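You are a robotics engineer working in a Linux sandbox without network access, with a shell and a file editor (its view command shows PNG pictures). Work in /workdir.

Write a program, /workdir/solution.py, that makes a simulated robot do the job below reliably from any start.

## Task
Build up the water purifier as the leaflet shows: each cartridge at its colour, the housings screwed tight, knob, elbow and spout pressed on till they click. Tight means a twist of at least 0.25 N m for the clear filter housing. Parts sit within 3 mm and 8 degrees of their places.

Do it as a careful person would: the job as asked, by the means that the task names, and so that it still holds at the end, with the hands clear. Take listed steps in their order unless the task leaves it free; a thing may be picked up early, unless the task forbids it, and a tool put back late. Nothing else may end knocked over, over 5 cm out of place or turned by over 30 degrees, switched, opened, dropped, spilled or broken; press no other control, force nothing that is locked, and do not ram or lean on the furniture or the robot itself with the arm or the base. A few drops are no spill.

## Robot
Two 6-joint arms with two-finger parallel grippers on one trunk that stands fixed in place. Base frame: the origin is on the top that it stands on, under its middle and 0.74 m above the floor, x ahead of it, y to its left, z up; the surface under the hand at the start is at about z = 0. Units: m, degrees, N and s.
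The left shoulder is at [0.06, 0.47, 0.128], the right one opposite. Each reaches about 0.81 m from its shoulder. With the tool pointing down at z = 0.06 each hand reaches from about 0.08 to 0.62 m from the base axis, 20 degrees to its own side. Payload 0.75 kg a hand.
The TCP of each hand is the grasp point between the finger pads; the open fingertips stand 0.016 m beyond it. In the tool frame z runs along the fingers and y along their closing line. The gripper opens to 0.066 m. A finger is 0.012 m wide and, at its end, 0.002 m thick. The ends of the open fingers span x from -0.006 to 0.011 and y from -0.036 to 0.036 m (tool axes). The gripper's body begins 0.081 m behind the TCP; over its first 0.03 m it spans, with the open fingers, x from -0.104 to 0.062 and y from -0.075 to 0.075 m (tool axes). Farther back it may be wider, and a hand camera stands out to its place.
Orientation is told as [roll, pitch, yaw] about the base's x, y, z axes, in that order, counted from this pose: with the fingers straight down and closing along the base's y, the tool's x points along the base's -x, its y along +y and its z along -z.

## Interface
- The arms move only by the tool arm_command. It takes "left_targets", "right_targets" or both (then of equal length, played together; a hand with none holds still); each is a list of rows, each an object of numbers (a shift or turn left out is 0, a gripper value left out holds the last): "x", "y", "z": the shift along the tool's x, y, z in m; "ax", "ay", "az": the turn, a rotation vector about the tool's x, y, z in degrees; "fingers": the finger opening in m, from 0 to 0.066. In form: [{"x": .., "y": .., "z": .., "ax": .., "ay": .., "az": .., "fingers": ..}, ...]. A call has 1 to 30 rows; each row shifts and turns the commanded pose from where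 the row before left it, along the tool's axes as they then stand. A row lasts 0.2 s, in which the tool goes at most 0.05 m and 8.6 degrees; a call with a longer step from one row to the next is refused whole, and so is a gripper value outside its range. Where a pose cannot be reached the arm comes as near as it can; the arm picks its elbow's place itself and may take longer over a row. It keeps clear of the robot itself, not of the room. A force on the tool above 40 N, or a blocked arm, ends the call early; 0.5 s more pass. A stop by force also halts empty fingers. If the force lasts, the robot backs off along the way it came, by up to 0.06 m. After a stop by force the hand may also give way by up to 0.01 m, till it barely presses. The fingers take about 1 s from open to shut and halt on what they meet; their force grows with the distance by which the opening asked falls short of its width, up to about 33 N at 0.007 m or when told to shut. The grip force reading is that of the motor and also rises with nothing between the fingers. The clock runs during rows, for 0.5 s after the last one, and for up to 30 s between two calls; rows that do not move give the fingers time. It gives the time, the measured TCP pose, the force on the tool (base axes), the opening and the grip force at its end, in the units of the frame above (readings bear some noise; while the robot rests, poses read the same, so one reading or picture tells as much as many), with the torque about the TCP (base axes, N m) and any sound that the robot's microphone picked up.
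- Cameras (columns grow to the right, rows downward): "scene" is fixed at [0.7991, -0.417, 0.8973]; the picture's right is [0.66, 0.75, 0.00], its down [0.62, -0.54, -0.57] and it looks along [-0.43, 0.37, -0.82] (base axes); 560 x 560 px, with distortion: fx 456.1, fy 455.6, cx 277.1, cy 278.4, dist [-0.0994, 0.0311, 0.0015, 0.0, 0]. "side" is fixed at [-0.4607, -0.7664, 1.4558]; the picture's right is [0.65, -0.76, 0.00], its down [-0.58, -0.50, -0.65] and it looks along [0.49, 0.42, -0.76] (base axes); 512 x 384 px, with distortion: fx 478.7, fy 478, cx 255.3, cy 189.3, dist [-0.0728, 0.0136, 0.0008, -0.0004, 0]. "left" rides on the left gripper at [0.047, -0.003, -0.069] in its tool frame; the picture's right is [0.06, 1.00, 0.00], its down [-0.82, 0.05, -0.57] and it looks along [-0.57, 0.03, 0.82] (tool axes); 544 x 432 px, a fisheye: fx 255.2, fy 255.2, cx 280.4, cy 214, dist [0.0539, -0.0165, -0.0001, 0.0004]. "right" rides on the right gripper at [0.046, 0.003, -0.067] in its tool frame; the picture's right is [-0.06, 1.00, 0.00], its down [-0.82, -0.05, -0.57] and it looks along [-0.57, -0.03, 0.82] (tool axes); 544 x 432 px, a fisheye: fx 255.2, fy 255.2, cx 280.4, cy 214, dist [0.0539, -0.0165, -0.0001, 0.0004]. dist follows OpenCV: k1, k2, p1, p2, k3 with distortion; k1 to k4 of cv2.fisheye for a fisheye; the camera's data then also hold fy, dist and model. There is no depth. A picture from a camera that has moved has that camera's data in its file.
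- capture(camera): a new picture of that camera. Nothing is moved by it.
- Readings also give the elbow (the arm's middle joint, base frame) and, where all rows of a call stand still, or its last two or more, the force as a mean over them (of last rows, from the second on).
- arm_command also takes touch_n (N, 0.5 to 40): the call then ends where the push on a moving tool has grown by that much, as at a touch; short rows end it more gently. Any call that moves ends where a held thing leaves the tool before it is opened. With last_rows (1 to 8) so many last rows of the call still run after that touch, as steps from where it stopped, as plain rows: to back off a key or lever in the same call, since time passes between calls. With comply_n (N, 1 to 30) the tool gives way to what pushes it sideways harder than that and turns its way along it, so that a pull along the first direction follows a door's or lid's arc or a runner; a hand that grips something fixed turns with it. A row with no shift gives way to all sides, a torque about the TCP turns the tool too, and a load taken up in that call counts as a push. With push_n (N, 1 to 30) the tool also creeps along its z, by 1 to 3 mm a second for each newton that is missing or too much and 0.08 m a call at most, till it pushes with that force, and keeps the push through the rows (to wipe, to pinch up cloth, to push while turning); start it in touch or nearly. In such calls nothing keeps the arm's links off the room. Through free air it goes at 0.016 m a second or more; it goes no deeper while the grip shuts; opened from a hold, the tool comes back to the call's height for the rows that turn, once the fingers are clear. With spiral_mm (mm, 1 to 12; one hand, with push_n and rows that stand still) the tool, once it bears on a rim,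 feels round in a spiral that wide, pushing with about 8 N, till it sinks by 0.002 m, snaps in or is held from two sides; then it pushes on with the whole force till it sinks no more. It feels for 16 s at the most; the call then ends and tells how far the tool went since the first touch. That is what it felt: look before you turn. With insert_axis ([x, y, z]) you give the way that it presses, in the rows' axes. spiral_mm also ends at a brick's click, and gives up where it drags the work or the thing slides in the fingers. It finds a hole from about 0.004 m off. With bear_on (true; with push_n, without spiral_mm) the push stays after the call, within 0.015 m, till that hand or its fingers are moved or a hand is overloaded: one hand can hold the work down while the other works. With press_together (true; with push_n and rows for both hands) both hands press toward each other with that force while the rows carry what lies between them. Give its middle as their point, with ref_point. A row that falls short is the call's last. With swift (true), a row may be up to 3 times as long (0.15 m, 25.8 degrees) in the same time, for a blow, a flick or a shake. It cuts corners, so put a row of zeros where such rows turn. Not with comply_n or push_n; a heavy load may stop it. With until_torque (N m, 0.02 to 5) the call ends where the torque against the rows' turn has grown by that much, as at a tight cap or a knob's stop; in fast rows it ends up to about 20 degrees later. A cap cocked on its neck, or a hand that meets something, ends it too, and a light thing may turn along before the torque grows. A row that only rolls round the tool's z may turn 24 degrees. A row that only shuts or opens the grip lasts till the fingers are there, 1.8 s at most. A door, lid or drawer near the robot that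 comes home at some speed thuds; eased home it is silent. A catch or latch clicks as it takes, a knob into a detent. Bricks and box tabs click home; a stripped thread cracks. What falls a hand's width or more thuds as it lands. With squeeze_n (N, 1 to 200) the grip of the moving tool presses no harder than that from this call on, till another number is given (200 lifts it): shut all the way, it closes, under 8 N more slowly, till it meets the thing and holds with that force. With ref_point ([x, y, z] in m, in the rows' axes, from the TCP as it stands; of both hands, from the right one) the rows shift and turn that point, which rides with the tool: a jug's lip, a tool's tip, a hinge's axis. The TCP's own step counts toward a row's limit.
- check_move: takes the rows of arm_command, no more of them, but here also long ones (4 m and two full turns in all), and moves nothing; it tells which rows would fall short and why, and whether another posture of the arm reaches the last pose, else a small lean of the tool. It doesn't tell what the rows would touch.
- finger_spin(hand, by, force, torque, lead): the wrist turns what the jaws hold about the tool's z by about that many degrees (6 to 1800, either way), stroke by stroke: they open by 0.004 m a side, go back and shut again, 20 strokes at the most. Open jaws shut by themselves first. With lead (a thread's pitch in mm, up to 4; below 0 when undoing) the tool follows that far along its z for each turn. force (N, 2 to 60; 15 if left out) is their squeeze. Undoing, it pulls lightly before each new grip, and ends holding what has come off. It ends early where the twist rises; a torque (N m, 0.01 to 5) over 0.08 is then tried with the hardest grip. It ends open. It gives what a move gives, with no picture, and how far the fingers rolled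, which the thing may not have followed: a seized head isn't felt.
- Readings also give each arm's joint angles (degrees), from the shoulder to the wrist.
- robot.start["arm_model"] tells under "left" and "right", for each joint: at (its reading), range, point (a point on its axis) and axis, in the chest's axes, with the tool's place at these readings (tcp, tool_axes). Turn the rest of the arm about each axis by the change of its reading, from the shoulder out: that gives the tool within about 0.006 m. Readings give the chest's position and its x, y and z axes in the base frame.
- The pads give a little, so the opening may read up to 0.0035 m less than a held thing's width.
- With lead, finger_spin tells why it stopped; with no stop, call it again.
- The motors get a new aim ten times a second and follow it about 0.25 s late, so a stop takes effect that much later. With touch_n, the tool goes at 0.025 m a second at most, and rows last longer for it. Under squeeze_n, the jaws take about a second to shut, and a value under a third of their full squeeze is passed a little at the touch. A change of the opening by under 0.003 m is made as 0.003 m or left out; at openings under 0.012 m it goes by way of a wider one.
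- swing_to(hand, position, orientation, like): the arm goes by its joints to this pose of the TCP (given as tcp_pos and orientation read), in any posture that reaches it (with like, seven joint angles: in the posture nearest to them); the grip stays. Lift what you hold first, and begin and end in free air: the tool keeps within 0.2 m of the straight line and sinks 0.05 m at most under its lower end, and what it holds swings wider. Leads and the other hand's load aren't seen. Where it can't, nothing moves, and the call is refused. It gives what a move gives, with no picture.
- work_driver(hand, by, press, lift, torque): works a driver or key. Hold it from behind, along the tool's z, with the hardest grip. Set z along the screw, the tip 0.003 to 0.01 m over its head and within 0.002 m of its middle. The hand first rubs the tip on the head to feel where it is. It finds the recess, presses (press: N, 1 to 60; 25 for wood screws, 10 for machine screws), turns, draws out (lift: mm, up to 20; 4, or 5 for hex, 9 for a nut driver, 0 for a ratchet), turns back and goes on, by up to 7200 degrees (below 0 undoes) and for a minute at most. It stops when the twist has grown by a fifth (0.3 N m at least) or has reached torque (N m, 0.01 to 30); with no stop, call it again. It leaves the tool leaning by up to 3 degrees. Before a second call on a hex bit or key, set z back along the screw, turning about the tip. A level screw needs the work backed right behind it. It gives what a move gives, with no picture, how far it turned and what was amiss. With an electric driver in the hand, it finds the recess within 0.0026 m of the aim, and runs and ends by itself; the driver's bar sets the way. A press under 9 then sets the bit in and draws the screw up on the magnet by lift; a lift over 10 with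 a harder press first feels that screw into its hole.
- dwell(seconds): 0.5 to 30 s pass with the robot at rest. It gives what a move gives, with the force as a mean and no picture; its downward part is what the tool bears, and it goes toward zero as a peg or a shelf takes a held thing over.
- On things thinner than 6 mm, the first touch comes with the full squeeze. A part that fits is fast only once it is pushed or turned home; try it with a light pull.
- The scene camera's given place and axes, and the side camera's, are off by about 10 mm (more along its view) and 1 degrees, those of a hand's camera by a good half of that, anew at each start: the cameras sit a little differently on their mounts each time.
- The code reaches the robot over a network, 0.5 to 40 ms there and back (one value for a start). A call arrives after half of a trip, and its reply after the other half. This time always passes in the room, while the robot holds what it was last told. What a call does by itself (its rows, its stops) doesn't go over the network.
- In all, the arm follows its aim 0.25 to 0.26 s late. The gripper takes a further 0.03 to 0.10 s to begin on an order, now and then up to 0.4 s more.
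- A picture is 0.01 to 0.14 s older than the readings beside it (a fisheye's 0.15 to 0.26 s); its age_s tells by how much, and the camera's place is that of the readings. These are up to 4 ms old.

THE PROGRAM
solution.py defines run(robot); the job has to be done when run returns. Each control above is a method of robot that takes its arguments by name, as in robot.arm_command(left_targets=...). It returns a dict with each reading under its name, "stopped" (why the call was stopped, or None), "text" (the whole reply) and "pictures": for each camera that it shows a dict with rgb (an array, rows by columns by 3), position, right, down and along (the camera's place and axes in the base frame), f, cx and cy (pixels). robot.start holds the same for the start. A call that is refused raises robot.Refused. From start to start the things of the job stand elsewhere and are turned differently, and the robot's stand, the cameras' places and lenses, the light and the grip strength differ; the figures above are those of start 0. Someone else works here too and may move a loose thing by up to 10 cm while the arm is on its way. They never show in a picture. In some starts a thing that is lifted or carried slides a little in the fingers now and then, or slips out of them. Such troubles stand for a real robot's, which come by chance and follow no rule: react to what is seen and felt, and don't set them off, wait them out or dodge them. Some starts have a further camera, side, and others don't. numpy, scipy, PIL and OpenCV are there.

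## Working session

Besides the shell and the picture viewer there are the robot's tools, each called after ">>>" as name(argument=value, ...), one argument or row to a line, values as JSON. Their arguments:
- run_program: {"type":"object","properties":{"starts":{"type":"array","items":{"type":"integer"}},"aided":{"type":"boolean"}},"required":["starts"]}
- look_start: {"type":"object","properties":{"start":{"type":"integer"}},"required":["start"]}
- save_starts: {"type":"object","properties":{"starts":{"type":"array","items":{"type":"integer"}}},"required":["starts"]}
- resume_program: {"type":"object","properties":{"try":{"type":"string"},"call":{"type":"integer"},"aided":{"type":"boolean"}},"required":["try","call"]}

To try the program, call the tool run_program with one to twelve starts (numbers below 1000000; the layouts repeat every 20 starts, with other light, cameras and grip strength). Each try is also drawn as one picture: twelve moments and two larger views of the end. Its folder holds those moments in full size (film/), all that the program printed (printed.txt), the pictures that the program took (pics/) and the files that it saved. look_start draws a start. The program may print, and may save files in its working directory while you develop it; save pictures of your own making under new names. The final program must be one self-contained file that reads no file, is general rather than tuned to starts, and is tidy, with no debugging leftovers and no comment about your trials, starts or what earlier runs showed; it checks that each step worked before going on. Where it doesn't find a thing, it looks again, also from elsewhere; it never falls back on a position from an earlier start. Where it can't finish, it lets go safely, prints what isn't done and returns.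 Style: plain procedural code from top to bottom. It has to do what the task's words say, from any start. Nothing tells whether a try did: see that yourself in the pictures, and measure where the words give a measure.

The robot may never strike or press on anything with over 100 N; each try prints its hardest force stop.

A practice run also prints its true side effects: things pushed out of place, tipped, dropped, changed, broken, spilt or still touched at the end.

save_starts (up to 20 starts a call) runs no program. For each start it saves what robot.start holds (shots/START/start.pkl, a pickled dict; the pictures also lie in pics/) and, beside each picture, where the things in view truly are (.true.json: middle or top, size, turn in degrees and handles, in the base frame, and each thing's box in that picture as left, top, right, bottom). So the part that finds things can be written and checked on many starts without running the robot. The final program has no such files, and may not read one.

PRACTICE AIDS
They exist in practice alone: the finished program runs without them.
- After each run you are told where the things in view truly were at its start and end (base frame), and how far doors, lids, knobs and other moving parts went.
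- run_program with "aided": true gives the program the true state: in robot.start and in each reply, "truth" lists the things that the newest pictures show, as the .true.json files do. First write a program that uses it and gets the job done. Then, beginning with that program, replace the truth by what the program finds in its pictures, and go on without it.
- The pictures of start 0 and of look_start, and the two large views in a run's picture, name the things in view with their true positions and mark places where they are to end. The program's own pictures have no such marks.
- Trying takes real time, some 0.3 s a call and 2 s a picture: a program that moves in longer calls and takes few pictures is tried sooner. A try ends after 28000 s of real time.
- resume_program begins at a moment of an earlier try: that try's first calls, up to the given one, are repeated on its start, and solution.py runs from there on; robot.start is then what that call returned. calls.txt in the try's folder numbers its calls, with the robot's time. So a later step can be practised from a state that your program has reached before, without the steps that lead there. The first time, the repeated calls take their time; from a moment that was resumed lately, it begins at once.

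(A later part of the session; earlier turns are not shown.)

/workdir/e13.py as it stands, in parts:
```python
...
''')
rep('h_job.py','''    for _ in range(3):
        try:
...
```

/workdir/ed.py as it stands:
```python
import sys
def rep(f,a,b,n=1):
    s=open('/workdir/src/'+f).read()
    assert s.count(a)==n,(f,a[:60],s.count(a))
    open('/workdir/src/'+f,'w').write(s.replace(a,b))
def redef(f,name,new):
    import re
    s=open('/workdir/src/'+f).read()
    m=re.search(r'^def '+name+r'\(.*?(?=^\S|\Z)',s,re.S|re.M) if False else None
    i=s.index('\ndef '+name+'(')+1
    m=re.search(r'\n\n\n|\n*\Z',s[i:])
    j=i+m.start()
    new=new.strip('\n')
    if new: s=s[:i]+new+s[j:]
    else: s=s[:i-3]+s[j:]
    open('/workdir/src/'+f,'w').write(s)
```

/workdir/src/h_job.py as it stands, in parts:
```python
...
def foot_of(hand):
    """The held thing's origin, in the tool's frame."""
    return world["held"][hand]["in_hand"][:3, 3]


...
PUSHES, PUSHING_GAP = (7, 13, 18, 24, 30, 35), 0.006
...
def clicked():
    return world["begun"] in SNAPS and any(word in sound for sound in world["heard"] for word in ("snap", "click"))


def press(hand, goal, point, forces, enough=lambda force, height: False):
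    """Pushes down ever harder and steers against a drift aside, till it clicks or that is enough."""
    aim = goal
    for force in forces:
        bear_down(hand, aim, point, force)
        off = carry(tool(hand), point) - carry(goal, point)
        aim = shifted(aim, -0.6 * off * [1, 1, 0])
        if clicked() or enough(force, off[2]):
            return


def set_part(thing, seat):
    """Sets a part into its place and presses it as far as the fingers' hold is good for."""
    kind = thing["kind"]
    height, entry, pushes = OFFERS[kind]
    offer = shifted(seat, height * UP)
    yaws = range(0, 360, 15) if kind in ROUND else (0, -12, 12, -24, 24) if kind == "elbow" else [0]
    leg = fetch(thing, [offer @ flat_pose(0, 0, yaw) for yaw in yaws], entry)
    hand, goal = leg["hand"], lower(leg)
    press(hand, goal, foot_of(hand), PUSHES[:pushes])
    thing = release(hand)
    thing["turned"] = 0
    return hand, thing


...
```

```bash
cd /workdir && cat src/f_plan.py src/b_shapes.py
```

```text
# ---------------------------------------------------------------- planning grasps

def fan(point, width, angles, closing=(0, 0, 0), depth=0.006, cost=0.0, rolls=(0, 180)):
    """Grasps of a point with the fingers slanted by these angles about their closing line; a low camera is preferred."""
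    slants = [spin(closing) @ about_y(-angle) @ about_z(roll) @ FINGERS_DOWN for angle in angles for roll in rolls]
    return [{"pose": frame(point - axes @ (0.003, 0, depth), axes), "point": np.array(point, float), "width": width,
             "cost": cost + 0.5 * max(0, axes[2, 0])} for axes in slants]


ALONG_X, ALONG_Z = (0, 0, 90), (90, 0, 0)    # turns that bring the closing line from a thing's y to its other axes
SIDEWAYS = (-135, -120, -105, -90, -75, -60, -45, 45, 60, 75, 90, 105, 120, 135)
GRASPS = {
    "ring": fan((0, -RING_RADIUS, 0), 0.0044, (-20, 0, 20), depth=0.012) + fan((0, -RING_RADIUS, 0), 0.0044, (0,), depth=0.0145, cost=1),
    "stopper": fan((0, 0, 0.0135), 0.032, range(0, 181, 15), depth=0.008)
    + fan((0, 0, 0.012), 0.032, range(30, 151, 15), depth=0.0135, cost=1.5),
    "housing": fan((0, 0, 0.082), 0.056, range(0, 76, 15)) + fan((0, 0, 0.06), 0.056, range(45, 151, 15), cost=0.2),
    "knob": fan((0, 0, 0.015), 0.028, range(0, 136, 15)) + fan((0, 0, 0.015), 0.028, (0, 15), depth=0.012, cost=1),
    "elbow": fan((0, 0, 0.027), 0.018, range(-120, 121, 15), ALONG_X)
    + fan((0, -0.021, 0.027), 0.0126, SIDEWAYS, ALONG_Z, depth=0.011, cost=1)
    + fan((0, 0, 0.018), 0.036, SIDEWAYS, ALONG_Z, depth=0.011, cost=0.8)
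    + fan((0, 0, 0.006), 0.0096, SIDEWAYS, depth=0.011, cost=1.5)
    + fan((0, -0.012, 0.027), 0.0415, range(-120, 121, 15), depth=0.01, cost=0.3)
    + fan((0, -0.012, 0.027), 0.0415, range(-75, 76, 15), depth=0.0135, cost=0.8),
    "spout": fan((0, 0, 0.06), 0.009, range(-60, 61, 15), ALONG_X, rolls=[180])
    + fan((0, 0, 0.06), 0.009, range(-60, 61, 15), ALONG_X, cost=1.5, rolls=[0])
    + fan((0, 0, 0.09), 0.009, range(-45, 46, 15), ALONG_X, cost=2)
    + fan((0, 0, 0.055), 0.009, range(-105, 106, 15), depth=0.012, cost=0.8)
    + fan((0, -0.0241, 0.104), 0.0576, SIDEWAYS[2:-2], depth=0.012, cost=1),
    **{colour: fan((0, 0, 0.062), 0.038, range(0, 76, 15)) + fan((0, 0, 0.048), 0.038, range(45, 106, 15), cost=0.2)
       for colour in CARTRIDGES},
}
STOP_COST = 3.0


def turns_of(pose, step=15):
    return [pose @ flat_pose(0, 0, angle) for angle in range(0, 360, step)]


def equal_poses(kind, pose):
    """A round thing is the same however it is turned about its axis."""
    if kind not in ROUND:
        return [pose]
    across = np.cross(UP, pose[:3, 2])
    level = bearing(across @ pose[:3, :3]) - 90 if length(across) > 0.15 else 0
    return turns_of(pose @ flat_pose(0, 0, level))


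def posture_cost(hand, pose, lift):
    """How awkward a pose of the tool is for the arm, which must also reach above it."""
    tilt = np.degrees(np.arccos(np.clip(-pose[2, 2], -1, 1)))
    q = easy_joints(hand, pose) if tilt < 72 and abs(pose[2, 1]) < 0.45 else None
    if q is None or easy_joints(hand, shifted(pose, lift * UP)) is None:
        return np.inf
    return (tilt / 60) ** 2 + (q[3] / 110) ** 2 + (q[5] / 260) ** 2 + ramp(q[4], 30, 14) + 0.5 * ramp(q[2], 45, 27)


def crowding_cost(pose, gap, lift, group, floor=TRAY_TOP, own=None):
    """How near the hand comes to anything on its way straight down to a pose, and what its fingers may catch on there."""
    fingers = carry(pose, finger_points(round(gap, 3)))
    points = np.concatenate([carry(pose, HAND_BODY), fingers])
    if points[:len(HAND_BODY), 2].min() < floor + 0.012 or fingers[:, 2].min() < floor - 0.002:
        return np.inf
    points = np.concatenate([points, fingers + 0.012 * UP, points + lift / 2 * UP, points + lift * UP])
    free = clearance(points, group)
    if free < 0.0005 or (own is not None and distances(points, own).min() < 0.002):
        return np.inf
    x, y, z = carry(invert(pose), np.vstack([world["clutter"], *world["bumps"]])).T
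    snags = np.sum((np.abs(x - 0.004) < 0.009) & (np.abs(y) < gap / 2 + 0.006) & (z < FINGERTIP + 0.003))
    return 0.005 / (free + 0.001) + max(0, floor + 0.003 - fingers[:, 2].min()) / 0.002 + 0.07 * snags


def easiest(hand, poses, gap, lift, group, floor=TRAY_TOP, owns=None):
    """The cost and the number of the best among poses of the tool."""
    best = np.inf, 0
    for cost, number in sorted((posture_cost(hand, pose, lift), number) for number, pose in enumerate(poses)):
        if cost + 0.2 >= best[0]:
            break
        best = min(best, (cost + crowding_cost(poses[number], gap, lift, group, floor, owns and owns[number]), number))
    return best


def opening_for(grasp):
    return min(WIDE_OPEN, grasp["width"] + (0.016 if grasp["width"] > 0.006 else 0.01))


def holds(kind, place, group):
    """Adds to a place what each grasp of each hand costs there, and the thing's pose for it."""
    table = np.full((len(HANDS), len(GRASPS[kind]), 2), np.inf)
    owns, first = [solids(SHAPES[kind], pose) for pose in place["poses"]], place["poses"][0]
    top = extent({"kind": kind, "pose": first})[1]
    for (side, hand), (number, grasp) in itertools.product(enumerate(HANDS), enumerate(GRASPS[kind])):
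        if length(first[:2, 3] - SHOULDER[hand][:2]) < 0.76:
            lift = max(place["entry"], top - carry(first, grasp["point"])[2]) + 0.025
            table[side, number] = easiest(hand, [pose @ grasp["pose"] for pose in place["poses"]], opening_for(grasp),
                                          lift, group, place.get("floor", TRAY_TOP), owns)
    return {**place, "costs": table[..., 0] + [grasp["cost"] / 2 for grasp in GRASPS[kind]], "choices": table[..., 1]}


def free_spots(group):
    """For each hand, and for both, a place on the table that is bare and far from other things."""
    sheet, spots = world["sheet"], []
    bare = cv2.erode(layer(sheet, "plain", 0.002)[0], cv2.getStructuringElement(cv2.MORPH_ELLIPSE, (37, 37)))[::5, ::5].ravel()
    floors = TRAY_TOP * (layer(sheet, "wood", 0)[0][::5, ::5].ravel() < 0.5)
    cells = np.column_stack([sheet["cells"][::5, ::5].reshape(-1, 2), np.full(len(bare), 0.02)])
    over_slab = length(np.maximum(np.abs(carry(invert(world["base"]), cells)) - SLAB, 0))
    space = np.minimum.reduce([distances(cells, group).min(1), over_slab, leaflet_distance(cells)])
    for wish in (0.36, 0.34), (0.36, -0.34), (0.4, 0):
        score = np.minimum(space, 0.1) + 0.1 * np.minimum(bare, 0.7) - 0.35 * length(cells[:, :2] - wish) - (space < 0.04)
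        spots.append(np.append(cells[np.argmax(score), :2], floors[np.argmax(score)]))
    return spots


def stopping_places(kind, group):
    """Where a thing can be put down between two grasps."""
    places = []
    for spot, (axes, height, _, _) in itertools.product(free_spots(group), RESTING[kind]):
        for yaw in range(0, 360, 30 if axes[2, 2] < 0.5 else 360):
            pose = frame(spot + height * UP, about_z(yaw) @ axes)
            pose = shifted(pose, -(pose[:3, :3] @ middle_of(kind)) * [1, 1, 0])
            places.append({"poses": equal_poses(kind, pose), "entry": 0.01, "floor": spot[2]})
    return places + [{"poses": [world["base"] @ flat_pose(*port, yaw, PLUG_SEAT + 0.003)], "entry": 0.013, "on_base": True}
                     for port in PORTS.get(kind, ()) for yaw in range(0, 360, 30)]


def floor_of(thing):
    return float(np.clip(extent(thing)[0] + 0.001, 0, TRAY_TOP))


def rough_hold(thing):
    """Any way to get the fingers around a thing's middle, however it may then sit between them."""
    group, own, centre, options = obstacles(thing), solids_of([thing]), centre_of(thing), []
    tips, lift = np.array([0.004, 0, FINGERTIP - 0.004]), extent(thing)[1] - centre[2] + 0.025
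    for hand, tilt, closing, roll in itertools.product(HANDS, range(0, 61, 15), range(0, 360, 15), (0, 180)):
        axes = about_z(closing) @ about_y(-tilt) @ about_z(roll) @ FINGERS_DOWN
        middles, bulge = own["start"] + own["axis"] * own["length"][:, None] / 2, own["axis"] @ axes[:, 1]
        reach = np.abs(bulge) * own["length"] / 2 + np.sqrt(np.maximum(1 - bulge ** 2, 0)) * own["radius"]
        low, high = np.min((middles - centre) @ axes[:, 1] - reach), np.max((middles - centre) @ axes[:, 1] + reach)
        point = centre + (low + high) / 2 * axes[:, 1]
        pose = frame(point - axes @ tips, axes)
        grasp = {"pose": invert(thing["pose"]) @ pose, "point": carry(invert(thing["pose"]), point), "width": high - low, "rough": True}
        cost = easiest(hand, [pose], opening_for(grasp), lift, group, floor_of(thing), [own])[0] + ramp(high - low, 0.04, 0.06)
        options.append({"hand": hand, "grasp": grasp, "before": thing["pose"], "after": None, "final": False, "cost": cost})
    best = min(options, key=lambda option: option["cost"])
    if not np.isfinite(best["cost"]):
        raise Trouble("no hand can take it as it lies")
    return best


def plan(thing, goal):
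    """The first leg of the cheapest way to bring a thing to its goal: hand, grasp, the thing's pose before and after.

    Where there is no such way, the leg only gets the thing out of where it lies."""
    kind, group = thing["kind"], obstacles(thing)
    start = holds(kind, {"poses": equal_poses(kind, thing["pose"]), "entry": 0.015, "floor": floor_of(thing)}, group)
    places = [holds(kind, goal, group)]
    if np.min(start["costs"] + places[0]["costs"]) > STOP_COST + 1:
        places += [holds(kind, place, group) for place in stopping_places(kind, group)]
    costs = np.array([place["costs"] for place in places])
    legs, to_go = np.min(costs[:, None] + costs, axis=(2, 3)), np.array([0] + [np.inf] * (len(places) - 1))
    for _ in range(2):
        to_go[1:] = STOP_COST + np.min(legs + to_go, 1)[1:]
    totals = start["costs"] + costs + to_go[:, None, None]
    if not np.isfinite(totals.min()):
        return rough_hold(thing)
    where, side, number = np.unravel_index(np.argmin(totals), totals.shape)
    before, after = (place["poses"][int(place["choices"][side, number])] for place in (start, places[where]))
    leg = {"hand": HANDS[side], "grasp": GRASPS[kind][number], "before": before, "after": after, "final": where == 0,
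           "entry": places[where]["entry"], "cost": totals.min()}
    return {**leg, "seat": invert(world["base"]) @ after} if "on_base" in places[where] else leg


# ---------------------------------------------------------------- shapes
# Every thing is a list of cylinders (start, end, radius, tint) in its own frame, z up as it is fitted.

def upright(low, high, radius, tint, x=0.0, y=0.0):
    return (x, y, low), (x, y, high), radius, tint


def tube(points, radius, tint):
    return [(tuple(a), tuple(b), radius, tint) for a, b in zip(points, points[1:])]


def circle(radius, count, first=0, last=360):
    angles = np.radians(np.linspace(first, last, count))
    return radius * np.stack([np.cos(angles), np.sin(angles), 0 * angles], 1)


SLAB = np.array([0.135, 0.066, 0.030])     # half length, half width and height of the purifier's base
BOSSES = [(-0.088, 0.028), (0.0, 0.028), (0.088, 0.028)]
BOSS_TOP, CARTRIDGE_TOP = 0.0435, 0.1295
INLET, STEM, OUTLET = (-0.112, -0.044), (0.0, -0.044), (0.112, -0.044)
PORT_TOP, PLUG_SEAT = 0.043, 0.030
PORTS, LOOSE_LEAN = {"elbow": (INLET, OUTLET), "spout": (OUTLET,)}, 6    # where these may stand loose, and how they lean there

RING_RADIUS, RING_WALL = 0.026, 0.0022
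NECK = [(0, 0.0315), (0, 0.1042), (0.0029, 0.1149), (0.0107, 0.1226), (0.0213, 0.1255), (0.0372, 0.1255), (0.045, 0.1223),
        (0.0482, 0.1145), (0.0482, 0.099)]
CARTRIDGES = ("white", "black", "orange")
ROUND = ("ring", "stopper", "housing", "knob", *CARTRIDGES)

SHAPES = {
    "base": [upright(SLAB[2], BOSS_TOP, 0.0233, "blue", *at) for at in BOSSES]
    + [upright(BOSS_TOP, 0.058, 0.006, None, *at) for at in BOSSES]
    + [upright(SLAB[2], PORT_TOP, 0.0095, None, *at) for at in (INLET, OUTLET)]
    + [upright(SLAB[2], PORT_TOP + 0.0002, 0.006, "hole", *at) for at in (INLET, OUTLET)]
    + [upright(SLAB[2], 0.046, 0.0035, None, *STEM)],
    "ring": tube(circle(RING_RADIUS * 1.0086, 25), RING_WALL, "red"),
    "stopper": [upright(0, 0.008, 0.0065, "blue"), upright(0.008, 0.016, 0.016, "blue"), upright(0.016, 0.018, 0.014, "blue")],
    "housing": [upright(0, 0.0155, 0.028, "blue"), upright(0.0155, 0.1085, 0.027, "clear"), upright(0.1085, 0.112, 0.025, "clear"),
                upright(0.112, 0.114, 0.021, "clear")],
    "knob": [upright(0, 0.017, 0.014, "black"), upright(0.017, 0.019, 0.012, "black")],
    "elbow": [upright(0, 0.0133, 0.0048, "blue"), upright(0.0133, 0.035, 0.0089, "blue"), upright(0.035, 0.036, 0.008, "blue"),
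              ((0, 0, 0.0273), (0, -0.024, 0.0273), 0.0063, "blue"), ((0, -0.024, 0.0273), (0, -0.027, 0.0273), 0.0058, None)],
    "spout": [upright(0, 0.0143, 0.005, "collar"), upright(0.0143, 0.0305, 0.0089, "collar"), upright(0.031, 0.0315, 0.008, "steel")]
    + tube([(0, -y, z) for y, z in NECK], 0.0047, "steel"),
    "holder": [upright(0, 0.014, 0.011, "white"), upright(0.001, 0.0142, 0.0055, "hole")],
}
for colour in CARTRIDGES:
    SHAPES[colour] = [upright(0, 0.085, 0.0191, colour), upright(-0.0002, 0.0852, 0.0063, "hole")]

# The parts by which these things show best from above while they stand, and while they lie.
TELLTALES = {"housing": [upright(0.06, 0.114, 0.0265, "clear")],
             "spout": [upright(0, 0.013, 0.012, "black"), upright(0.027, 0.031, 0.008, "collar"),
                       upright(0.026, 0.092, 0.0045, "dim"), ((0, -0.008, 0.128), (0, -0.041, 0.128), 0.003, "steel")],
             "holder": SHAPES["holder"][1:]}
LYING_TELLTALES = {"spout": [upright(0, 0.1, 0.003, "collar")] + tube([(0, -y, z) for y, z in NECK[3:]], 0.003, "steel")}

# How things rest when they are loose: their turn from upright, their origin's height, the bearings to try, how likely it is.
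STANDING, ON_SIDE, ON_HEAD = np.eye(3), about_y(90), about_y(180)
POSTURES = {
    "ring": [(STANDING, 0.0095, 1, 1), (STANDING, 0.002, 1, 1), (STANDING, 0.03, 1, 0.7), (STANDING, 0.042, 1, 0.7)],
    "stopper": [(STANDING, 0, 1, 1), (about_y(37), 0.004, 8, 0.9), (ON_SIDE, 0.016, 8, 0.7), (ON_HEAD, 0.018, 1, 0.4)],
    "housing": [(STANDING, 0, 1, 1), (ON_SIDE, 0.028, 24, 0.7), (ON_HEAD, 0.114, 1, 0.7)],
    "knob": [(STANDING, 0, 1, 1), (ON_SIDE, 0.014, 8, 0.7)],
    "elbow": [(STANDING, 0, 12, 1), (ON_SIDE @ about_z(6), 0.009, 12, 1), (ON_SIDE.T @ about_z(-6), 0.009, 12, 1)],
    "spout": [(spin([2.5, 0, 0]), 0.007, 24, 1), (ON_SIDE, 0.007, 72, 0.5), (ON_SIDE.T, 0.007, 72, 0.5)],
    "holder": [(STANDING, 0, 1, 1)],
    **{colour: [(STANDING, 0, 1, 1), (ON_SIDE, 0.019, 24, 0.7)] for colour in CARTRIDGES},
}
RESTING = {"ring": POSTURES["ring"][1:2], "stopper": [*POSTURES["stopper"][::2], (about_y(99), 0.0184, 8, 0.7)],
           "elbow": POSTURES["elbow"][1:], "spout": POSTURES["spout"][1:],
           **{kind: POSTURES[kind][:2] for kind in ("housing", "knob", *CARTRIDGES)}}

# The share of its outline that a thing must show, if not the usual 0.6.
LEAST_SHARE = {"housing": 0.45, "stopper": 0.5, "knob": 0.72, "spout": 0.54}


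def shape_of(kind):
    """The base's shape includes what has been fitted to it."""
    return SHAPES[kind] + world["fitted"] if kind == "base" else SHAPES[kind]


def middle_of(kind):
    ends = np.reshape([c[:2] for c in SHAPES[kind]], (-1, 3))
    return (ends.min(0) + ends.max(0)) / 2


def solids(shape, pose):
    """The cylinders of a shape at a pose, as arrays."""
    start, end = carry(pose, [c[0] for c in shape]), carry(pose, [c[1] for c in shape])
    return {"start": start, "axis": unit(end - start), "length": length(end - start),
            "radius": np.array([c[2] for c in shape]), "tint": np.array([str(c[3]) for c in shape], object)}


def joined(groups):
    return {key: np.concatenate([group[key] for group in groups]) for key in groups[0]}


def ray_hits(origin, rays, group):
    """For each ray and cylinder the distance at which the ray enters it, or infinity."""
    away = origin - group["start"]
    height, slope = np.sum(away * group["axis"], 1), rays @ group["axis"].T
    a = np.maximum(1 - slope ** 2, 1e-9)
    b = rays @ away.T - height * slope
    square = b * b - a * (np.sum(away ** 2, 1) - height ** 2 - group["radius"] ** 2)
    root, slope = np.sqrt(np.maximum(square, 0)), np.where(np.abs(slope) < 1e-9, 1e-9, slope)
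    first, second = -height / slope, (group["length"] - height) / slope
    enter = np.maximum((-b - root) / a, np.minimum(first, second))
    leave = np.minimum((-b + root) / a, np.maximum(first, second))
    return np.where((square > 0) & (enter < leave) & (leave > 0), enter, np.inf)


def distances(points, group):
    """For each point and cylinder how far the point is outside it; below zero it is inside."""
    height = points @ group["axis"].T - np.sum(group["start"] * group["axis"], 1)
    square = np.sum(points ** 2, 1)[:, None] - 2 * points @ group["start"].T + np.sum(group["start"] ** 2, 1) - height ** 2
    beside, beyond = np.sqrt(np.maximum(square, 0)) - group["radius"], np.maximum(-height, height - group["length"])
    return np.minimum(np.maximum(beside, beyond), 0) + np.hypot(np.maximum(beside, 0), np.maximum(beyond, 0))
```

```bash
cd /workdir && cat src/e_room.py src/dev1.py chk.py res.sh build.py
```

```text
# ---------------------------------------------------------------- keeping clear

def box_points(*ranges):
    grid = np.stack(np.meshgrid(*(np.linspace(low, high, int((high - low) / 0.014) + 2) for low, high in ranges)), -1).reshape(-1, 3)
    return grid[np.any((grid == grid.min(0)) | (grid == grid.max(0)), 1)]


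# Points on the gripper's rail, its camera, the block opposite and the wrist.
HAND_BODY = np.concatenate([box_points((-0.035, 0.028), (-0.075, 0.075), (-0.105, -0.081)),
                            box_points((0.035, 0.062), (-0.01, 0.01), (-0.095, -0.072)),
                            box_points((-0.104, -0.06), (-0.025, 0.025), (-0.135, -0.081)),
                            *(circle(0.042, 13) + depth * UP for depth in np.arange(-0.12, -0.25, -0.02))])
FIXTURES = [upright(0, 0.8, 0.045, None)] + [upright(0, top, radius, None, *SHOULDER[hand][:2])
                                             for hand in HANDS for top, radius in ((0.025, FOOT_RADIUS), (0.15, 0.075))]
FLAT_RING = [upright(-RING_WALL, RING_WALL, RING_RADIUS + RING_WALL, None)]
RACK = [((-0.032, y, -0.005), (0.032, y, -0.005), 0.003, None) for y in (-0.009, 0.009)]
CRUISE = 0.17    # nothing on the table but the leaflet is as high


@functools.lru_cache(None)
def finger_points(gap):
    return np.array([(x, side * y, z) for z in (FINGERTIP, 0.011, 0.004, -0.006, -0.02, -0.035, -0.05, -0.065)
                     for xs, ys in [finger_section(z, gap)] for x in np.linspace(*xs, 3) for y in ys for side in (-1, 1)])


def hand_points(hand):
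    """Points on the hand and on what it holds, in the tool's frame."""
    points = [HAND_BODY, finger_points(round(finger_gap(hand), 3))]
    if hand in world["held"]:
        load = world["held"][hand]
        points += [carry(load["in_hand"], end + circle(radius, 9)) for *ends, radius, _ in SHAPES[load["kind"]] for end in ends]
    return np.concatenate(points)


def obstacles(without=None):
    groups = [solids(FIXTURES, np.eye(4)), solids(shape_of("base"), world["base"])]
    for thing in world["things"]:
        if thing is not without:
            groups.append(solids(FLAT_RING if thing["kind"] == "ring" else SHAPES[thing["kind"]], thing["pose"]))
        if thing.get("racked"):
            groups.append(solids(RACK, thing["pose"]))
    return joined(groups)


def clearance(points, group):
    """How far the points keep from the solids, the base's slab and the leaflet, up to 0.04 m."""
    near = distances(points[::11], group).min(0) < 0.06
    apart = distances(points, {key: values[near] for key, values in group.items()}).min(initial=0.04)
    over_slab = length(np.maximum(np.abs(carry(invert(world["base"]), points)) - SLAB, 0)).min()
    return min(apart, over_slab, leaflet_distance(points).min() - 0.004)


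# ---------------------------------------------------------------- travelling

def nearest_hand(point):
    return min(HANDS, key=lambda hand: length(point - SHOULDER[hand]))


def aloft(hand, q, level):
    """The joint angles after the hand has risen above the level: straight up while it can, then from the shoulder."""
    points = hand_points(hand)
    for _ in range(60):
        pose = pose_at(hand, q)
        if carry(pose, points)[:, 2].min() >= level:
            break
        higher = easy_joints(hand, shifted(pose, 0.005 * UP))
        q = higher if higher is not None and np.abs(higher - q).max() < 10 else q - [0, 1, 0, 0, 0, 0]
    return q


def way_is_free(hand, start, end, level, group):
    clouds = [carry(pose_at(hand, q), hand_points(hand)) for q in np.linspace(start, end, int(np.abs(end - start).max() / 5) + 2)]
    gaps = [clearance(cloud, group) for cloud in clouds]
    least = min(0.025, gaps[0] - 0.2 * abs(gaps[0]), 0.8 * gaps[-1])
    return min(cloud[:, 2].min() for cloud in clouds) > level and min(gaps) >= least


def travel(hand, goal):
    """Goes to a pose in free air, if it is far then over everything on the table."""
    start, end, group = joints(hand), joints_for(hand, goal), obstacles()
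    if end is None:
        raise Trouble(f"the {hand} hand does not reach there")
    low = min(carry(pose, hand_points(hand))[:, 2].min() for pose in (tool(hand), goal))
    if length(tool(hand)[:3, 3] - goal[:3, 3]) < 0.15 and way_is_free(hand, start, end, low - 0.012, group):
        return swing(hand, end)
    for level, detour in itertools.product(CRUISE + np.array([0.005, 0.04, 0.08]), ([], [parking(hand)])):
        stops = [aloft(hand, start, level), *detour, aloft(hand, end, level)]
        if all(way_is_free(hand, a, b, CRUISE - 0.01, group) for a, b in zip(stops, stops[1:])):
            break
    else:
        raise Trouble(f"there is no free way for the {hand} hand")
    for before, q in zip([start, *stops], [*stops, end]):
        if np.abs(q - before).max() > 0.5:
            swing(hand, q)


def overhead(hand, turn, reach, height, tilt=0):
    """A pose over the table, so far from the shoulder and turned so far toward the other arm."""
    point = SHOULDER[hand] * [1, 1, 0] + about_z(turn if hand == "right" else -turn) @ [reach, 0, height]
    return frame(point, leaning(hand, point, tilt))


def parking(hand):
    return joints_for(hand, overhead(hand, 15, 0.25, 0.28))


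def park(hand):
    if np.abs(joints(hand) - parking(hand)).max() > 3:
        travel(hand, pose_at(hand, parking(hand)))


def give_way_to(hand):
    """Parks the other hand."""
    park(HANDS[1 - HANDS.index(hand)])


def rise(hand, height):
    start = joints(hand)
    lowest = carry(tool(hand), hand_points(hand))[:, 2].min()
    glide({hand: pose_at(hand, aloft(hand, start, lowest + height))}, 0.012)


# ---------------------------------------------------------------- looking around

# Poses for a look over the whole table, and other ones for a second look.
ROUNDS = [[(-5, 0.24, 0.28, 0), (-3, 0.38, 0.28, -5), (20, 0.41, 0.28, -5), (20, 0.30, 0.28, 0), (22, 0.23, 0.26, -22),
           (45, 0.26, 0.28, -8), (42, 0.42, 0.28, -3), (62, 0.43, 0.28, 0), (78, 0.32, 0.28, 0)],
          [(-25, 0.3, 0.25, -8), (-10, 0.45, 0.23, -12), (5, 0.22, 0.24, -22), (10, 0.34, 0.21, -8), (30, 0.44, 0.22, -10),
           (35, 0.33, 0.21, -8), (50, 0.22, 0.24, -22), (52, 0.48, 0.21, -3), (72, 0.42, 0.22, -10)]]
SEARCHES = 3    # for each part


def survey(number):
    views = []
    for hand in HANDS:
        give_way_to(hand)
        grip(WIDE_OPEN, hand)
        for place in ROUNDS[number % len(ROUNDS)]:
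            travel(hand, overhead(hand, *place))
            views.append(look(hand))
    return views


def viewpoints(hand, point, near, far, lowest):
    """Joint angles at which the camera has a free look at the point from such a distance."""
    chance, group, found = np.random.default_rng(len(world["decoys"])), obstacles(), []
    for _ in range(700):
        axes = leaning(hand, point, *chance.uniform([-35, -180, -70], [45, 180, 70]))
        sight = unit(np.array([-0.15, chance.uniform(-0.3, 0.3), 1])) * chance.uniform(near, far)
        pose = frame(point - axes @ (sight + world["mount"][hand][:3, 3]), axes)
        q = easy_joints(hand, pose)
        if q is not None and q[4] > 25 and abs(q[3]) < 70:
            points = carry(pose, hand_points(hand))
            if points[:, 2].min() > lowest and clearance(points, group) > 0.025:
                found.append(q)
    if not found:
        raise Trouble(f"the {hand} hand has no way to look there")
    return np.array(found)


def calibrate_on_base(count):
    """Each hand looks at the base from postures that differ as much as may be."""
    world["stands"].append(world["base"])
    views = []
    for hand in HANDS:
        give_way_to(hand)
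        postures = viewpoints(hand, carry(world["base"], [0, 0, 0.04]), 0.2, 0.33, CRUISE + 0.01)
        weighed, chosen = postures * [3, 2, 2, 1.5, 1.5, 0.35], [int(np.argmax(postures[:, 5]))]
        while len(chosen) < count:
            chosen.append(int(np.argmax(np.min(length(weighed[:, None] - weighed[chosen]), 1))))
        for q in sorted(postures[chosen], key=lambda q: q[5]):
            travel(hand, pose_at(hand, q))
            views.append(look(hand))
            sight_base(views[-1])
    calibrate(count / 2)
    return views


def close_views(point, top, others):
    """Two close looks at a point from different sides."""
    hand = nearest_hand(point)
    give_way_to(hand)
    postures, views = viewpoints(hand, point, 0.16, 0.25, max(0.1, top + 0.03)), []
    eyes = np.array([(pose_at(hand, q) @ world["mount"][hand])[:3, 3] for q in postures])
    sights = unit(eyes - point)
    costs = 12 * length(eyes - point) + 3 * (1 - sights[:, 2]) + 3 * np.isfinite(ray_hits(point + 0.005 * UP, sights, others).min(1))
    for _ in range(2):
        best = np.argmin(costs + length((postures - joints(hand)) * [1, 1, 1, 1, 1, 0.5]) / 120)
        travel(hand, pose_at(hand, postures[best]))
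        views.append(look(hand))
        costs += 4 * ramp(sights @ sights[best], 0.8, 0.95)
    return views


def label_colours(views, middle):
    """The colour of a label on the base's front, from each view that shows it."""
    points, colours = middle + np.mgrid[-0.025:0.0251:0.001, 0:1, -0.004:0.0041:0.001].reshape(3, -1).T @ world["base"][:3, :3].T, []
    for view in views:
        pixels = project(view["lens"], eye_pose(view), points[None])
        facing = angle_between(eye_pose(view)[:3, 3] - middle, -world["base"][:3, 1]) < 66
        if facing and in_sight(view, middle) and sample(view["field"], pixels).min() > 0.99:
            colours.append(np.median(sample(balanced(view), pixels)[0], 0))
    return colours


def read_labels(views):
    """The cartridges' colours in the order of the bosses, or None. A label that the views do not show is looked at."""
    colours = []
    for middle in carry(world["base"], [(x, -SLAB[1], 0.017) for x, _ in BOSSES]):
        if len(label_colours(views, middle)) < 2:
            hand = nearest_hand(middle - 0.2 * world["base"][:3, 1])
            give_way_to(hand)
            poses = [pose_at(hand, q) for q in viewpoints(hand, middle, 0.18, 0.3, 0.1)]
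            travel(hand, max(poses, key=lambda pose: unit(middle - (pose @ world["mount"][hand])[:3, 3]) @ world["base"][:3, 1]))
            views = views + [look(hand)]
        if not label_colours(views, middle):
            return None
        colours.append(np.median(label_colours(views, middle), 0))
    red, green, blue = np.transpose(colours)
    names = {np.argmax((red - blue) / (red + blue + 20)): "orange", np.argmin(red): "black", np.argmax(blue): "white"}
    return [names[number] for number in range(3)] if len(names) == 3 else None


def extent(thing):
    """The heights of a thing's lowest and highest points."""
    own = solids(SHAPES[thing["kind"]], thing["pose"])
    ends = np.stack([own["start"][:, 2], own["start"][:, 2] + own["axis"][:, 2] * own["length"]])
    bulge = own["radius"] * length(own["axis"][:, :2])
    return (ends - bulge).min(), (ends + bulge).max()


def rack_bearing(views, pose):
    """The direction of the bars under a ring, or None if there are none."""
    cells = np.dstack([*np.mgrid[-0.015:0.0151:0.001, -0.015:0.0151:0.001], np.full((31, 31), -0.003)]) + pose[:3, 3]
    along_x, along_y = np.gradient(np.mean([sample(contrast_map(view, "green"), project(view["lens"], eye_pose(view), cells))
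                                            for view in views], 0))
    stripes = np.mean((along_x + 1j * along_y) ** 2)
    return np.degrees(np.angle(stripes)) / 2 + 90 if abs(stripes) > 15 else None


def note_clutter(sheet, thing):
    """Notes what else is near a thing: empty holders, spots on the trays that are not bare and, above all, their rims."""
    cells, wood = np.dstack([sheet["cells"], np.full(sheet["cells"].shape[:2], RIM_TOP)]), layer(sheet, "wood", RIM_TOP)[1]
    weights = (wood < 0.5) * ((layer(sheet, "plain", RIM_TOP)[1] < 0.3) + 2 * (cv2.dilate(wood, np.ones((5, 5))) > 0.5))
    cells = np.repeat(cells.reshape(-1, 3), weights.ravel(), 0)
    outside = np.min([distances(cells + height * UP, solids_of([thing])).min(1) for height in (0, 0.008)], 0) > 0.004
    world["clutter"] = cells[outside & (length(cells - centre_of(thing)) < 0.08)]
    for holder in candidates(sheet, "holder", 1, all_but(None)):
        if holder["share"] > 0.75 and holder["merit"] > 0.35 and not overlaps("holder", holder["pose"], all_but(None)):
            world["things"].append(holder)


def likeliest(thing, sheet, others):
    """The best fit of a thing like this in the charted area."""
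    def worth(option):
        return (option["share"] ** 3 * (option["merit"] * option["odds"]) ** 0.3 * min(1, option["support"] / 40)
                / (1 + length(option["pivot"] - centre) / 0.3))

    kind, centre, views = thing["kind"], centre_of(thing), sheet["views"]
    found = [{"pose": thing["pose"], "merit": 0.6, "odds": 1}]
    found += in_ports(views, kind, others) if length(centre - world["base"][:3, 3]) < 0.2 else []
    for floor in {TRAY_TOP, *floors_under(centre)}:
        found += sorted(candidates(sheet, kind, 1, others, floor), key=lambda option: -option["merit"])[:4]
    spread = [0.004, 0.004, 0.004, wobble(kind), wobble(kind), 8]
    found = sorted(({**option, **fit(kind, option["pose"], views, spread, reaches, others)}
                    for option in found for reaches in ((5, 3, 2, 2), (10, 7, 5, 3, 2, 2))), key=worth)
    return max(({**option, **fit_turned(kind, option["pose"], views, spread, (4, 3, 2, 2), others)} for option in found[-4:]), key=worth)


def examine(thing):
    """Finds out from near by how a thing lies. It may have been moved since it was seen."""
    kind, others = thing["kind"], all_but(thing)
    for _ in range(3):
        centre = centre_of(thing)
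        views = close_views(centre, extent(thing)[1], others)
        sheet = chart(views, area_around(centre, 0.14))
        best = likeliest(thing, sheet, others)
        if best["share"] < LEAST_SHARE.get(kind, 0.6):
            break
        thing.update(pose=best["pose"], share=best["share"])
        if length(best["pivot"] - centre) < 0.04:
            note_clutter(sheet, thing)
            bars = rack_bearing(views, thing["pose"]) if kind == "ring" else None
            thing["racked"] = bars is not None
            if thing["racked"]:
                thing["pose"] = thing["pose"] @ flat_pose(0, 0, bars - bearing(thing["pose"][:, 0]))
            return True
    return False


def locate(kind):
    """A loose thing of this kind, examined; one on the base comes first. Where it is not as expected, the table is searched again.

    A thing that has often failed may be something else, so it must be found anew."""
    while True:
        known = [thing for thing in world["things"] if thing["kind"] == kind]
        if known:
            thing = max(known, key=lambda thing: (floors_under(centre_of(thing))[0], -thing.get("failures", 0), thing["merit"]))
            if (thing.get("failures", 0) < 3 or world["searches"] == SEARCHES) and examine(thing):
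                return thing
            forget(thing)
            world["decoys"].append((kind, centre_of(thing)))
        if world["searches"] < SEARCHES:
            world["searches"] += 1
            search(survey(world["searches"]))
        elif not known:
            raise Trouble("it is not to be found")


def forget(thing):
    world["things"] = [other for other in world["things"] if other is not thing]

# ======== development only ========
import pickle, time, traceback, builtins, base64, zlib
np.set_printoptions(suppress=True,linewidth=220,precision=1)
OUT=open('out.txt','w'); DEV={'truth':None,'n':0}; SHOTS=[]
def now(): return world['reply'].get('time_s',0)
def say(*a): builtins.print(f'{now():6.1f}',*a,file=OUT,flush=True)
def print(*a): builtins.print(*a); say('PRINT',*a)
NAME={'base':'base','black':'black filter','holder':'#'}
def truth(kind,near=None):
    T=[t for t in DEV['truth'] or [] if NAME.get(kind,kind) in t['name']]
    if T and near is not None: return min(T,key=lambda t:length(np.array(t['centre'])-near))
    return T[0] if T else None
def tbase():
    b=truth('base')
    if b: DEV['base']=flat_pose(*b['centre'][:2],b['yaw'])
    return DEV.get('base')
def tilt(p): return np.degrees(np.arccos(np.clip(p[2,2],-1,1)))
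def cmp(kind,pose):
    c=carry(pose,middle_of(kind)); s=f'{kind} {c*1e3} y{bearing(pose[:,0]):.0f} t{tilt(pose):.0f}'
    B=tbase()
    if B is not None:
        g=world['base'][:3,3]-B[:3,3]; t=truth(kind,c-g)
        if t: s+=f" | err {(c-g-t['centre'])*1e3} y{t['yaw']} t{t['tilt']}"
    return s
def onb(kind,pose):
    c=carry(pose,middle_of(kind)); s=f'onbase {carry(invert(world["base"]),c)*1e3} t{tilt(pose):.1f}'; B=tbase()
    if B is not None:
        t=truth(kind,c)
        if t: s+=f" | true {carry(invert(B),t['centre'])*1e3} y{wrap(t['yaw']-bearing(B[:,0])):.0f} t{t['tilt']} z{t['foot_top_z']}"
    return s
def force(h): r=world['reply']; return f"F{r[h+'_contact_force']} T{r[h+'_wrist_torque']} g{r[h+'_finger_gap']}"
def after(name,fn):
    old=globals()[name]
    def new(*a,**k):
        r=old(*a,**k)
        try: fn(r,*a,**k)
        except Exception: say('LOGERR',name,traceback.format_exc()[-300:])
        return r
    globals()[name]=new
def before(name,fn):
    old=globals()[name]
    def new(*a,**k):
        fn(*a,**k); return old(*a,**k)
    globals()[name]=new
def _call(r,name,**k):
    DEV['n']+=1
    if r.get('truth'): DEV['truth']=r['truth']
    if r['stopped'] or r.get('heard'): say('  !',name,(r['stopped'] or '')[:110],r.get('heard') or '')
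    if 'spiral_mm' in k: say('  spiral',r['text'][-260:].replace('\n',' '))
    if 'short' in r['text'] or 'reach' in r['text']: say('  text',[l for l in r['text'].split('\n') if 'short' in l or 'reach' in l][0][:200])
after('call',_call)
def _look(v,h):
    v['id']=len(SHOTS); SHOTS.append(dict(hand=h,joints=v['joints'],gap=finger_gap(h),time=now(),pic={k:x for k,x in v['lens'].items() if k!='rgb'},truth=DEV['truth'],
       state=pickle.dumps({k:world.get(k) for k in('calibration','mount','white','base','things','fitted','held','leaflet','wanted','decoys','begun')})))
after('look',_look)
FITS=[]
def _fit(r,kind,*a,**k): FITS.append((kind,round(r['share'],2),r['support']))
after('fit',_fit)
def bcmp():
    B=tbase(); b=world['base']
    return f"base {b[:2,3]*1e3} {bearing(b[:,0]):.1f}"+(f" | true {B[:2,3]*1e3} {bearing(B[:,0]):.0f}" if B is not None else '')
after('calibrate',lambda s,n:say('calibrated',len(world['sightings']),f"norm {length(np.concatenate([world['calibration'][h]/CALIBRATION_SPREAD for h in HANDS])):.1f}",bcmp()))
after('search',lambda r,v:say('search',f'#{v[0]["id"]}',*[f"{t['kind'][:4]}{t['odds']}:{t['merit']:.2f}@{centre_of(t)[:2]*1e3//1}" for t in world['things']]))
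after('choose_places',lambda r:say('places',r[0]*1e3,r[1][:2,3]*1e3,round(bearing(r[1][:,0]))))
after('plan_drag',lambda r,p:say('drag plan',len(r[1]),len(p)-1))
after('drag',lambda r,*a:say('dragged',bcmp()))
after('seek_base',lambda r:say('seek',bcmp()))
after('read_labels',lambda r,v:say('labels',r))
after('examine',lambda r,t:say(' examine',f'#{len(SHOTS)-2}',r,cmp(t['kind'],t['pose']),f"share {t.get('share',0):.2f}",t.get('racked') or '',FITS[-5:] if not r else ''))
after('plan',lambda l,t,g:say(' plan',l['hand'],f"cost {l['cost']:.1f} final {l['final']} tilts",*[round(180-tilt(l[k]@l['grasp']['pose'])) for k in('before','after') if l[k] is not None],'point',l['grasp']['point']*1e3))
after('pick',lambda r,t,l:say(' picked',f'#{len(SHOTS)-1}',FITS[-1],cmp(t['kind'],load_of(l['hand'])['pose']),'g',finger_gap(l['hand'])))
def _rl0(h,v,b): DEV['ih']=world['held'][h]['in_hand'].copy()
def _rl(r,h,v,bb):
    l=load_of(h); a,b=DEV['ih'],world['held'][h]['in_hand']; m=middle_of(l['kind'])
    say('  load',f'#{v["id"]}',[f[1:] for f in FITS[-7 if bb else -3:] if f[0]==l['kind']][-1 if l['kind']=='ring' else 0:],'d',(carry(b,m)-carry(a,m))*1e3,spin_of(b[:3,:3]@a[:3,:3].T))
before('refit_load',_rl0); after('refit_load',_rl)
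def _rb0(v,o=None): DEV['b0']=world['base'].copy()
before('refit_base',_rb0)
after('refit_base',lambda r,v,o=None:say('  base',f'#{v["id"]}',FITS[-1][1:],FITS[-1][1] and round(FITS[-1][2]/FITS[-1][1]),'d',(r['pose'][:3,3]-DEV['b0'][:3,3])*1e3,f"{wrap(bearing(r['pose'][:,0])-bearing(DEV['b0'][:,0])):.1f}"))
def lcmp(h): l=load_of(h); return onb(l['kind'],l['pose'])
after('line_up',lambda g,l,a=0:say(' lined up',lcmp(l['hand'])))
after('feel_down',lambda r,h,g,w:say('  felt',f'{r*1e3:.1f} wanted {w*1e3:.1f}',(carry(tool(h),foot_of(h))-carry(g,foot_of(h)))[:2]*1e3,force(h)) if r>=w else None)
after('note_clutter',lambda r,s,t:say('  holders',[(centre_of(t)*1e3).round().tolist() for t in world['things'] if t['kind']=='holder']) if t['kind'] in SNAPS else None)
after('lower',lambda g,l:say(' lowered',lcmp(l['hand']),force(l['hand'])))
after('bear_down',lambda r,h,g,p,f:say('  bear',f,(carry(tool(h),p)-carry(g,p))*1e3,force(h),(truth(world['begun'],carry(g,p)) or {}).get('foot_top_z')))
after('release',lambda t,h:say(' released',onb(t['kind'],t['pose'])))
def _cmd(r,rows,**k):
    for h,R in rows.items():
        if set(R[0])<={'az','z'} and R[0] and (len(R)==1 or r['stopped']): say('  twist',f'{joints(h)[5]:.1f} z{tool(h)[2,3]*1e3:.1f}',force(h),(truth('housing',tool(h)[:3,3]) or {}).get('foot_top_z'))
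after('command',_cmd)
after('screw_tight',lambda h,t,s:say(' screwed',onb('housing',world['base']@s),bcmp()))
after('thread_holds',lambda r,h:say('  thread',r,f'z{tool(h)[2,3]*1e3:.1f}',force(h),(truth('housing',tool(h)[:3,3]) or {}).get('foot_top_z')))
after('twist',lambda r,h,k:say('  stroke',r,k,f'{joints(h)[5]:.1f} z{tool(h)[2,3]*1e3:.1f}',force(h),(truth('housing',tool(h)[:3,3]) or {}).get('foot_top_z')))
after('push_spout',lambda h,t,s:say(' pushed',onb(t['kind'],world['base']@s)))
after('push_home',lambda h,t,s:say(' pushed',onb(t['kind'],world['base']@s)))
ATTEMPTS=5
after('turn_in',lambda r,s,t:say('  turn',round(r,1),onb(t['kind'],t['pose'])) if t['kind'] not in ROUND else None)
after('sits_in',lambda r,k,p,s,h:say('  sits',r,(carry(invert(s)@p,middle_of(k))-middle_of(k))*1e3,spin_of((invert(s)@p)[:3,:3]) if k not in ROUND else round(tilt(p))) if length(p[:3,3]-s[:3,3])<0.03 else None)
after('confirm',lambda r,h,t,s,*a:say(' CONFIRMED' if not a else ' placed',r,FITS[-1],onb(t['kind'],t['pose'])))
def snapshot(tag):
    w={k:v for k,v in world.items() if k not in('robot','reply','sheet')}
    if 'sheet' in world:
        s=world['sheet']; w['sheet']=dict(cells=s['cells'].astype(np.float32),views=[],rays={0:[],1:[]},layers={k:tuple(np.round(x,1) for x in layer(s,k[0],k[1]*CELL)) for k in(('plain',1),('wood',0))}); drop_maps(s['views'])
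    open(f'w_{now():.1f}.pkz','wb').write(zlib.compress(pickle.dumps((w,DEV.get('colours'),DEV.get('step',0)))))
def _build(name,kind,seat):
    say('=====',name,f'cpu {time.process_time():.0f} calls {DEV["n"]} pics {len(SHOTS)}'); snapshot(name); DEV['step']=DEV.get('step',0)+1
    if DEV['step']>LAST_STEP: raise Trouble('dev stop')
before('build_on',_build)
after('prepare',lambda c:DEV.update(colours=c))
real_run=run
def run(robot):
    global begin,prepare,steps
    DEV['truth']=robot.start.get('truth'); key=min(SAVED,key=lambda k:abs(float(k)-robot.start['time_s'])) if SAVED and robot.start['time_s']>50 else None
    if key in SAVED:
        w,colours,step=pickle.loads(zlib.decompress(base64.b85decode(SAVED[key]))); DEV.update(colours=colours,step=step); all_steps=steps
        begin=lambda robot:world.update({'clutter':np.zeros((0,3)),**w},robot=robot,reply=robot.start); prepare=lambda:colours; steps=lambda c:all_steps(c)[step:]
    try: real_run(robot)
    except Exception: say(traceback.format_exc()); raise
    finally:
        say('END',f'cpu {time.process_time():.0f} calls {DEV["n"]} pics {len(SHOTS)}'); pickle.dump(SHOTS,open('shots.pkl','wb'))
import sys,re,glob
for R in sys.argv[1:]:
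    L=open(R+'/out.txt').read().split('\n'); print('##',R,L[-2][:80])
    step=''
    for l in L:
        if '=====' in l: step=l.split('=====')[1].split('cpu')[0].strip()
        if 'PRINT' in l or 'Traceback' in l or 'LOGERR' in l or ('  ! ' in l and 'snap' not in l and 'torque grew' not in l) or 'CONFIRMED False' in l: print('  ',step,'|',l[:170])
#!/bin/bash
# res.sh run time laststep
python3 build.py ${3:-15} runs/$1/w_$2.pkz; grep " $2 s" runs/$1/calls.txt
import sys,glob,base64,re
src=''.join(open(f).read() for f in sorted(glob.glob('/workdir/src/[a-z]_*.py')))
if sys.argv[1]!='final':
    saved={re.search(r'w_([\d.]+)\.pkz',f)[1]:base64.b85encode(open(f,'rb').read()).decode() for f in sys.argv[2:]}
    src+=open('/workdir/src/dev1.py').read()+f'LAST_STEP={int(sys.argv[1])}\nSAVED={saved!r}\n'
import os
if os.environ.get('EXP'): src+=open('/workdir/src/exp_head.py').read()+open(os.environ['EXP']).read()
compile(src,'s','exec'); open('/workdir/solution.py','w').write(src); print(len(src),src.count('\n'))
```

```bash
cd /workdir && python3 - <<'E'
from ed import *
rep('h_job.py','''    """Pushes down ever harder and steers against a drift aside, till it clicks or that is enough."""''','''    """Pushes down ever harder and steers against a drift aside, till it clicks, that is enough or nothing bears the push."""''')
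rep('h_job.py','''        if clicked() or enough(force, off[2]):''','''        if clicked() or enough(force, off[2]) or off[2] < -0.012:''')
rep('h_job.py','''    """Sets a part into its place and presses it as far as the fingers' hold is good for."""''','''    """Sets a part into its place and, if it is held on its axis, presses it as far as the fingers' hold is good for."""''')
rep('h_job.py','''    press(hand, goal, foot_of(hand), PUSHES[:pushes])
''','''    if not leg["grasp"]["point"][:2].any():
        press(hand, goal, foot_of(hand), PUSHES[:pushes])
''')
E
grep -h "  bear" runs/050_start10[139]/out.txt | awk '{print $1,$3,$4,$5,$6,$7}' | tail -60 | tr '\n' ';'; python3 build.py 15
```

```text
655.2 13 [-2.2 1.2 0.3] F[-4.2,;656.3 18 [-2.8 1.3 0.3] F[-6.5,;657.2 24 [-3.4 1.5 0.3] F[-3.0,;703.5 7 [-0.1 -0.5 1.4] F[1.2,;733.6 -9 [-0.1 -0. 0.1] F[-0.4,;857.5 7 [0.8 0.9 1.9] F[-1.2,;886.1 -9 [0. 0. 0.1] F[-5.2,;1010.4 7 [ 8.3 -5.3 1.9];1039.4 -9 [0.9 0. 7.1] F[0.0,;1043.7 7 [0.9 0.3 7.2] F[-4.8,;1066.8 -9 [-0.2 0.2 0.4] F[-2.1,;1173.8 7 [ 0.8 -0.1 1.1];1183.6 7 [-0.2 -0. 1.7] F[-0.9,;1184.5 13 [-0.3 -0.2 1.6] F[0.7,;1185.4 18 [-0.7 0. 0.7] F[1.2,;1253.5 7 [-0. 1.2 2.2] F[0.5,;1254.5 13 [-0. 1.8 2. ];1255.4 18 [-0.2 3.2 1. ];1293.8 7 [-0.2 -0.8 0.3] F[-5.2,;1295.2 13 [ 0.2 -0.9 -0.7];589.3 7 [-0.2 0.4 -0.8] F[-0.1,;590.4 13 [-0.1 1.2 -2.7] F[0.9,;598.9 7 [-0.1 -0.4 2.3] F[0.8,;599.8 13 [-0.2 -0.5 2.2] F[1.9,;600.7 18 [-0.3 -0.5 0.1] F[0.7,;601.6 24 [-0.1 -0.9 -0.1] F[2.2,;636.7 7 [-0.6 0.7 -0.3] F[0.4,;637.8 13 [-1. 1.8 -1.2] F[-4.8,;647.9 7 [-0.8 -0.5 2.2] F[0.7,;649.0 13 [-1.5 -0.2 -0.1] F[-0.7,;650.0 18 [-1.9 -0.3 -0.1] F[3.0,;650.9 24 [-2.4 -0.2 -0.1] F[-4.0,;682.9 7 [-0.5 1.1 -0.5] F[-6.5,;684.0 13 [-0.4 1.1 -1. ];693.0 7 [0. 0.4 3.8] F[-1.7,;694.1 13 [0.6 1. 0.7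] F[9.1,;695.2 18 [1. 1.5 0.2] F[-2.3,;696.1 24 [ 1.2 1.9 -0.;740.5 7 [ 0.7 -1. 1.2];770.9 -9 [-0. -0.1 0.1] F[0.3,;891.8 7 [ 0.4 -0.7 1.3];921.9 -9 [-0.1 -0. 0.1] F[-4.4,;1067.5 7 [ 2.8 -2.7 2.6];1097.2 -9 [-1.5 -1.2 3.5] F[-12.8,;1103.8 7 [0. 1.1 1.3] F[9.5,;1127.2 -9 [-0.5 0. 1. ];1237.6 7 [ 1.1 -0.6 1.2];1247.3 7 [-0.2 0.8 1.9] F[-1.9,;1248.2 13 [-0.3 0.8 1.5] F[2.9,;1249.1 18 [-0.3 1. 1.4] F[2.9,;1250.1 24 [-0.6 1.5 0.9] F[1.5,;1335.6 7 [ 0.6 -0.5 2.1];1336.5 13 [ 1. -0.4 1.7];1337.5 18 [1.7 0.5 0.7] F[0.6,;1386.3 7 [ 0.2 -0. 0.4];1387.5 13 [ 0.4 -1.9 -0.5];1400.7 7 [ 0.7 -3.2 0.6];1405.7 7 [ 0.2 -1.1 -0.1];1406.9 13 [ 0.2 -1.7 -0.2];1407.8 18 [ 0.2 -2.6 -0.9];118787 2308
```

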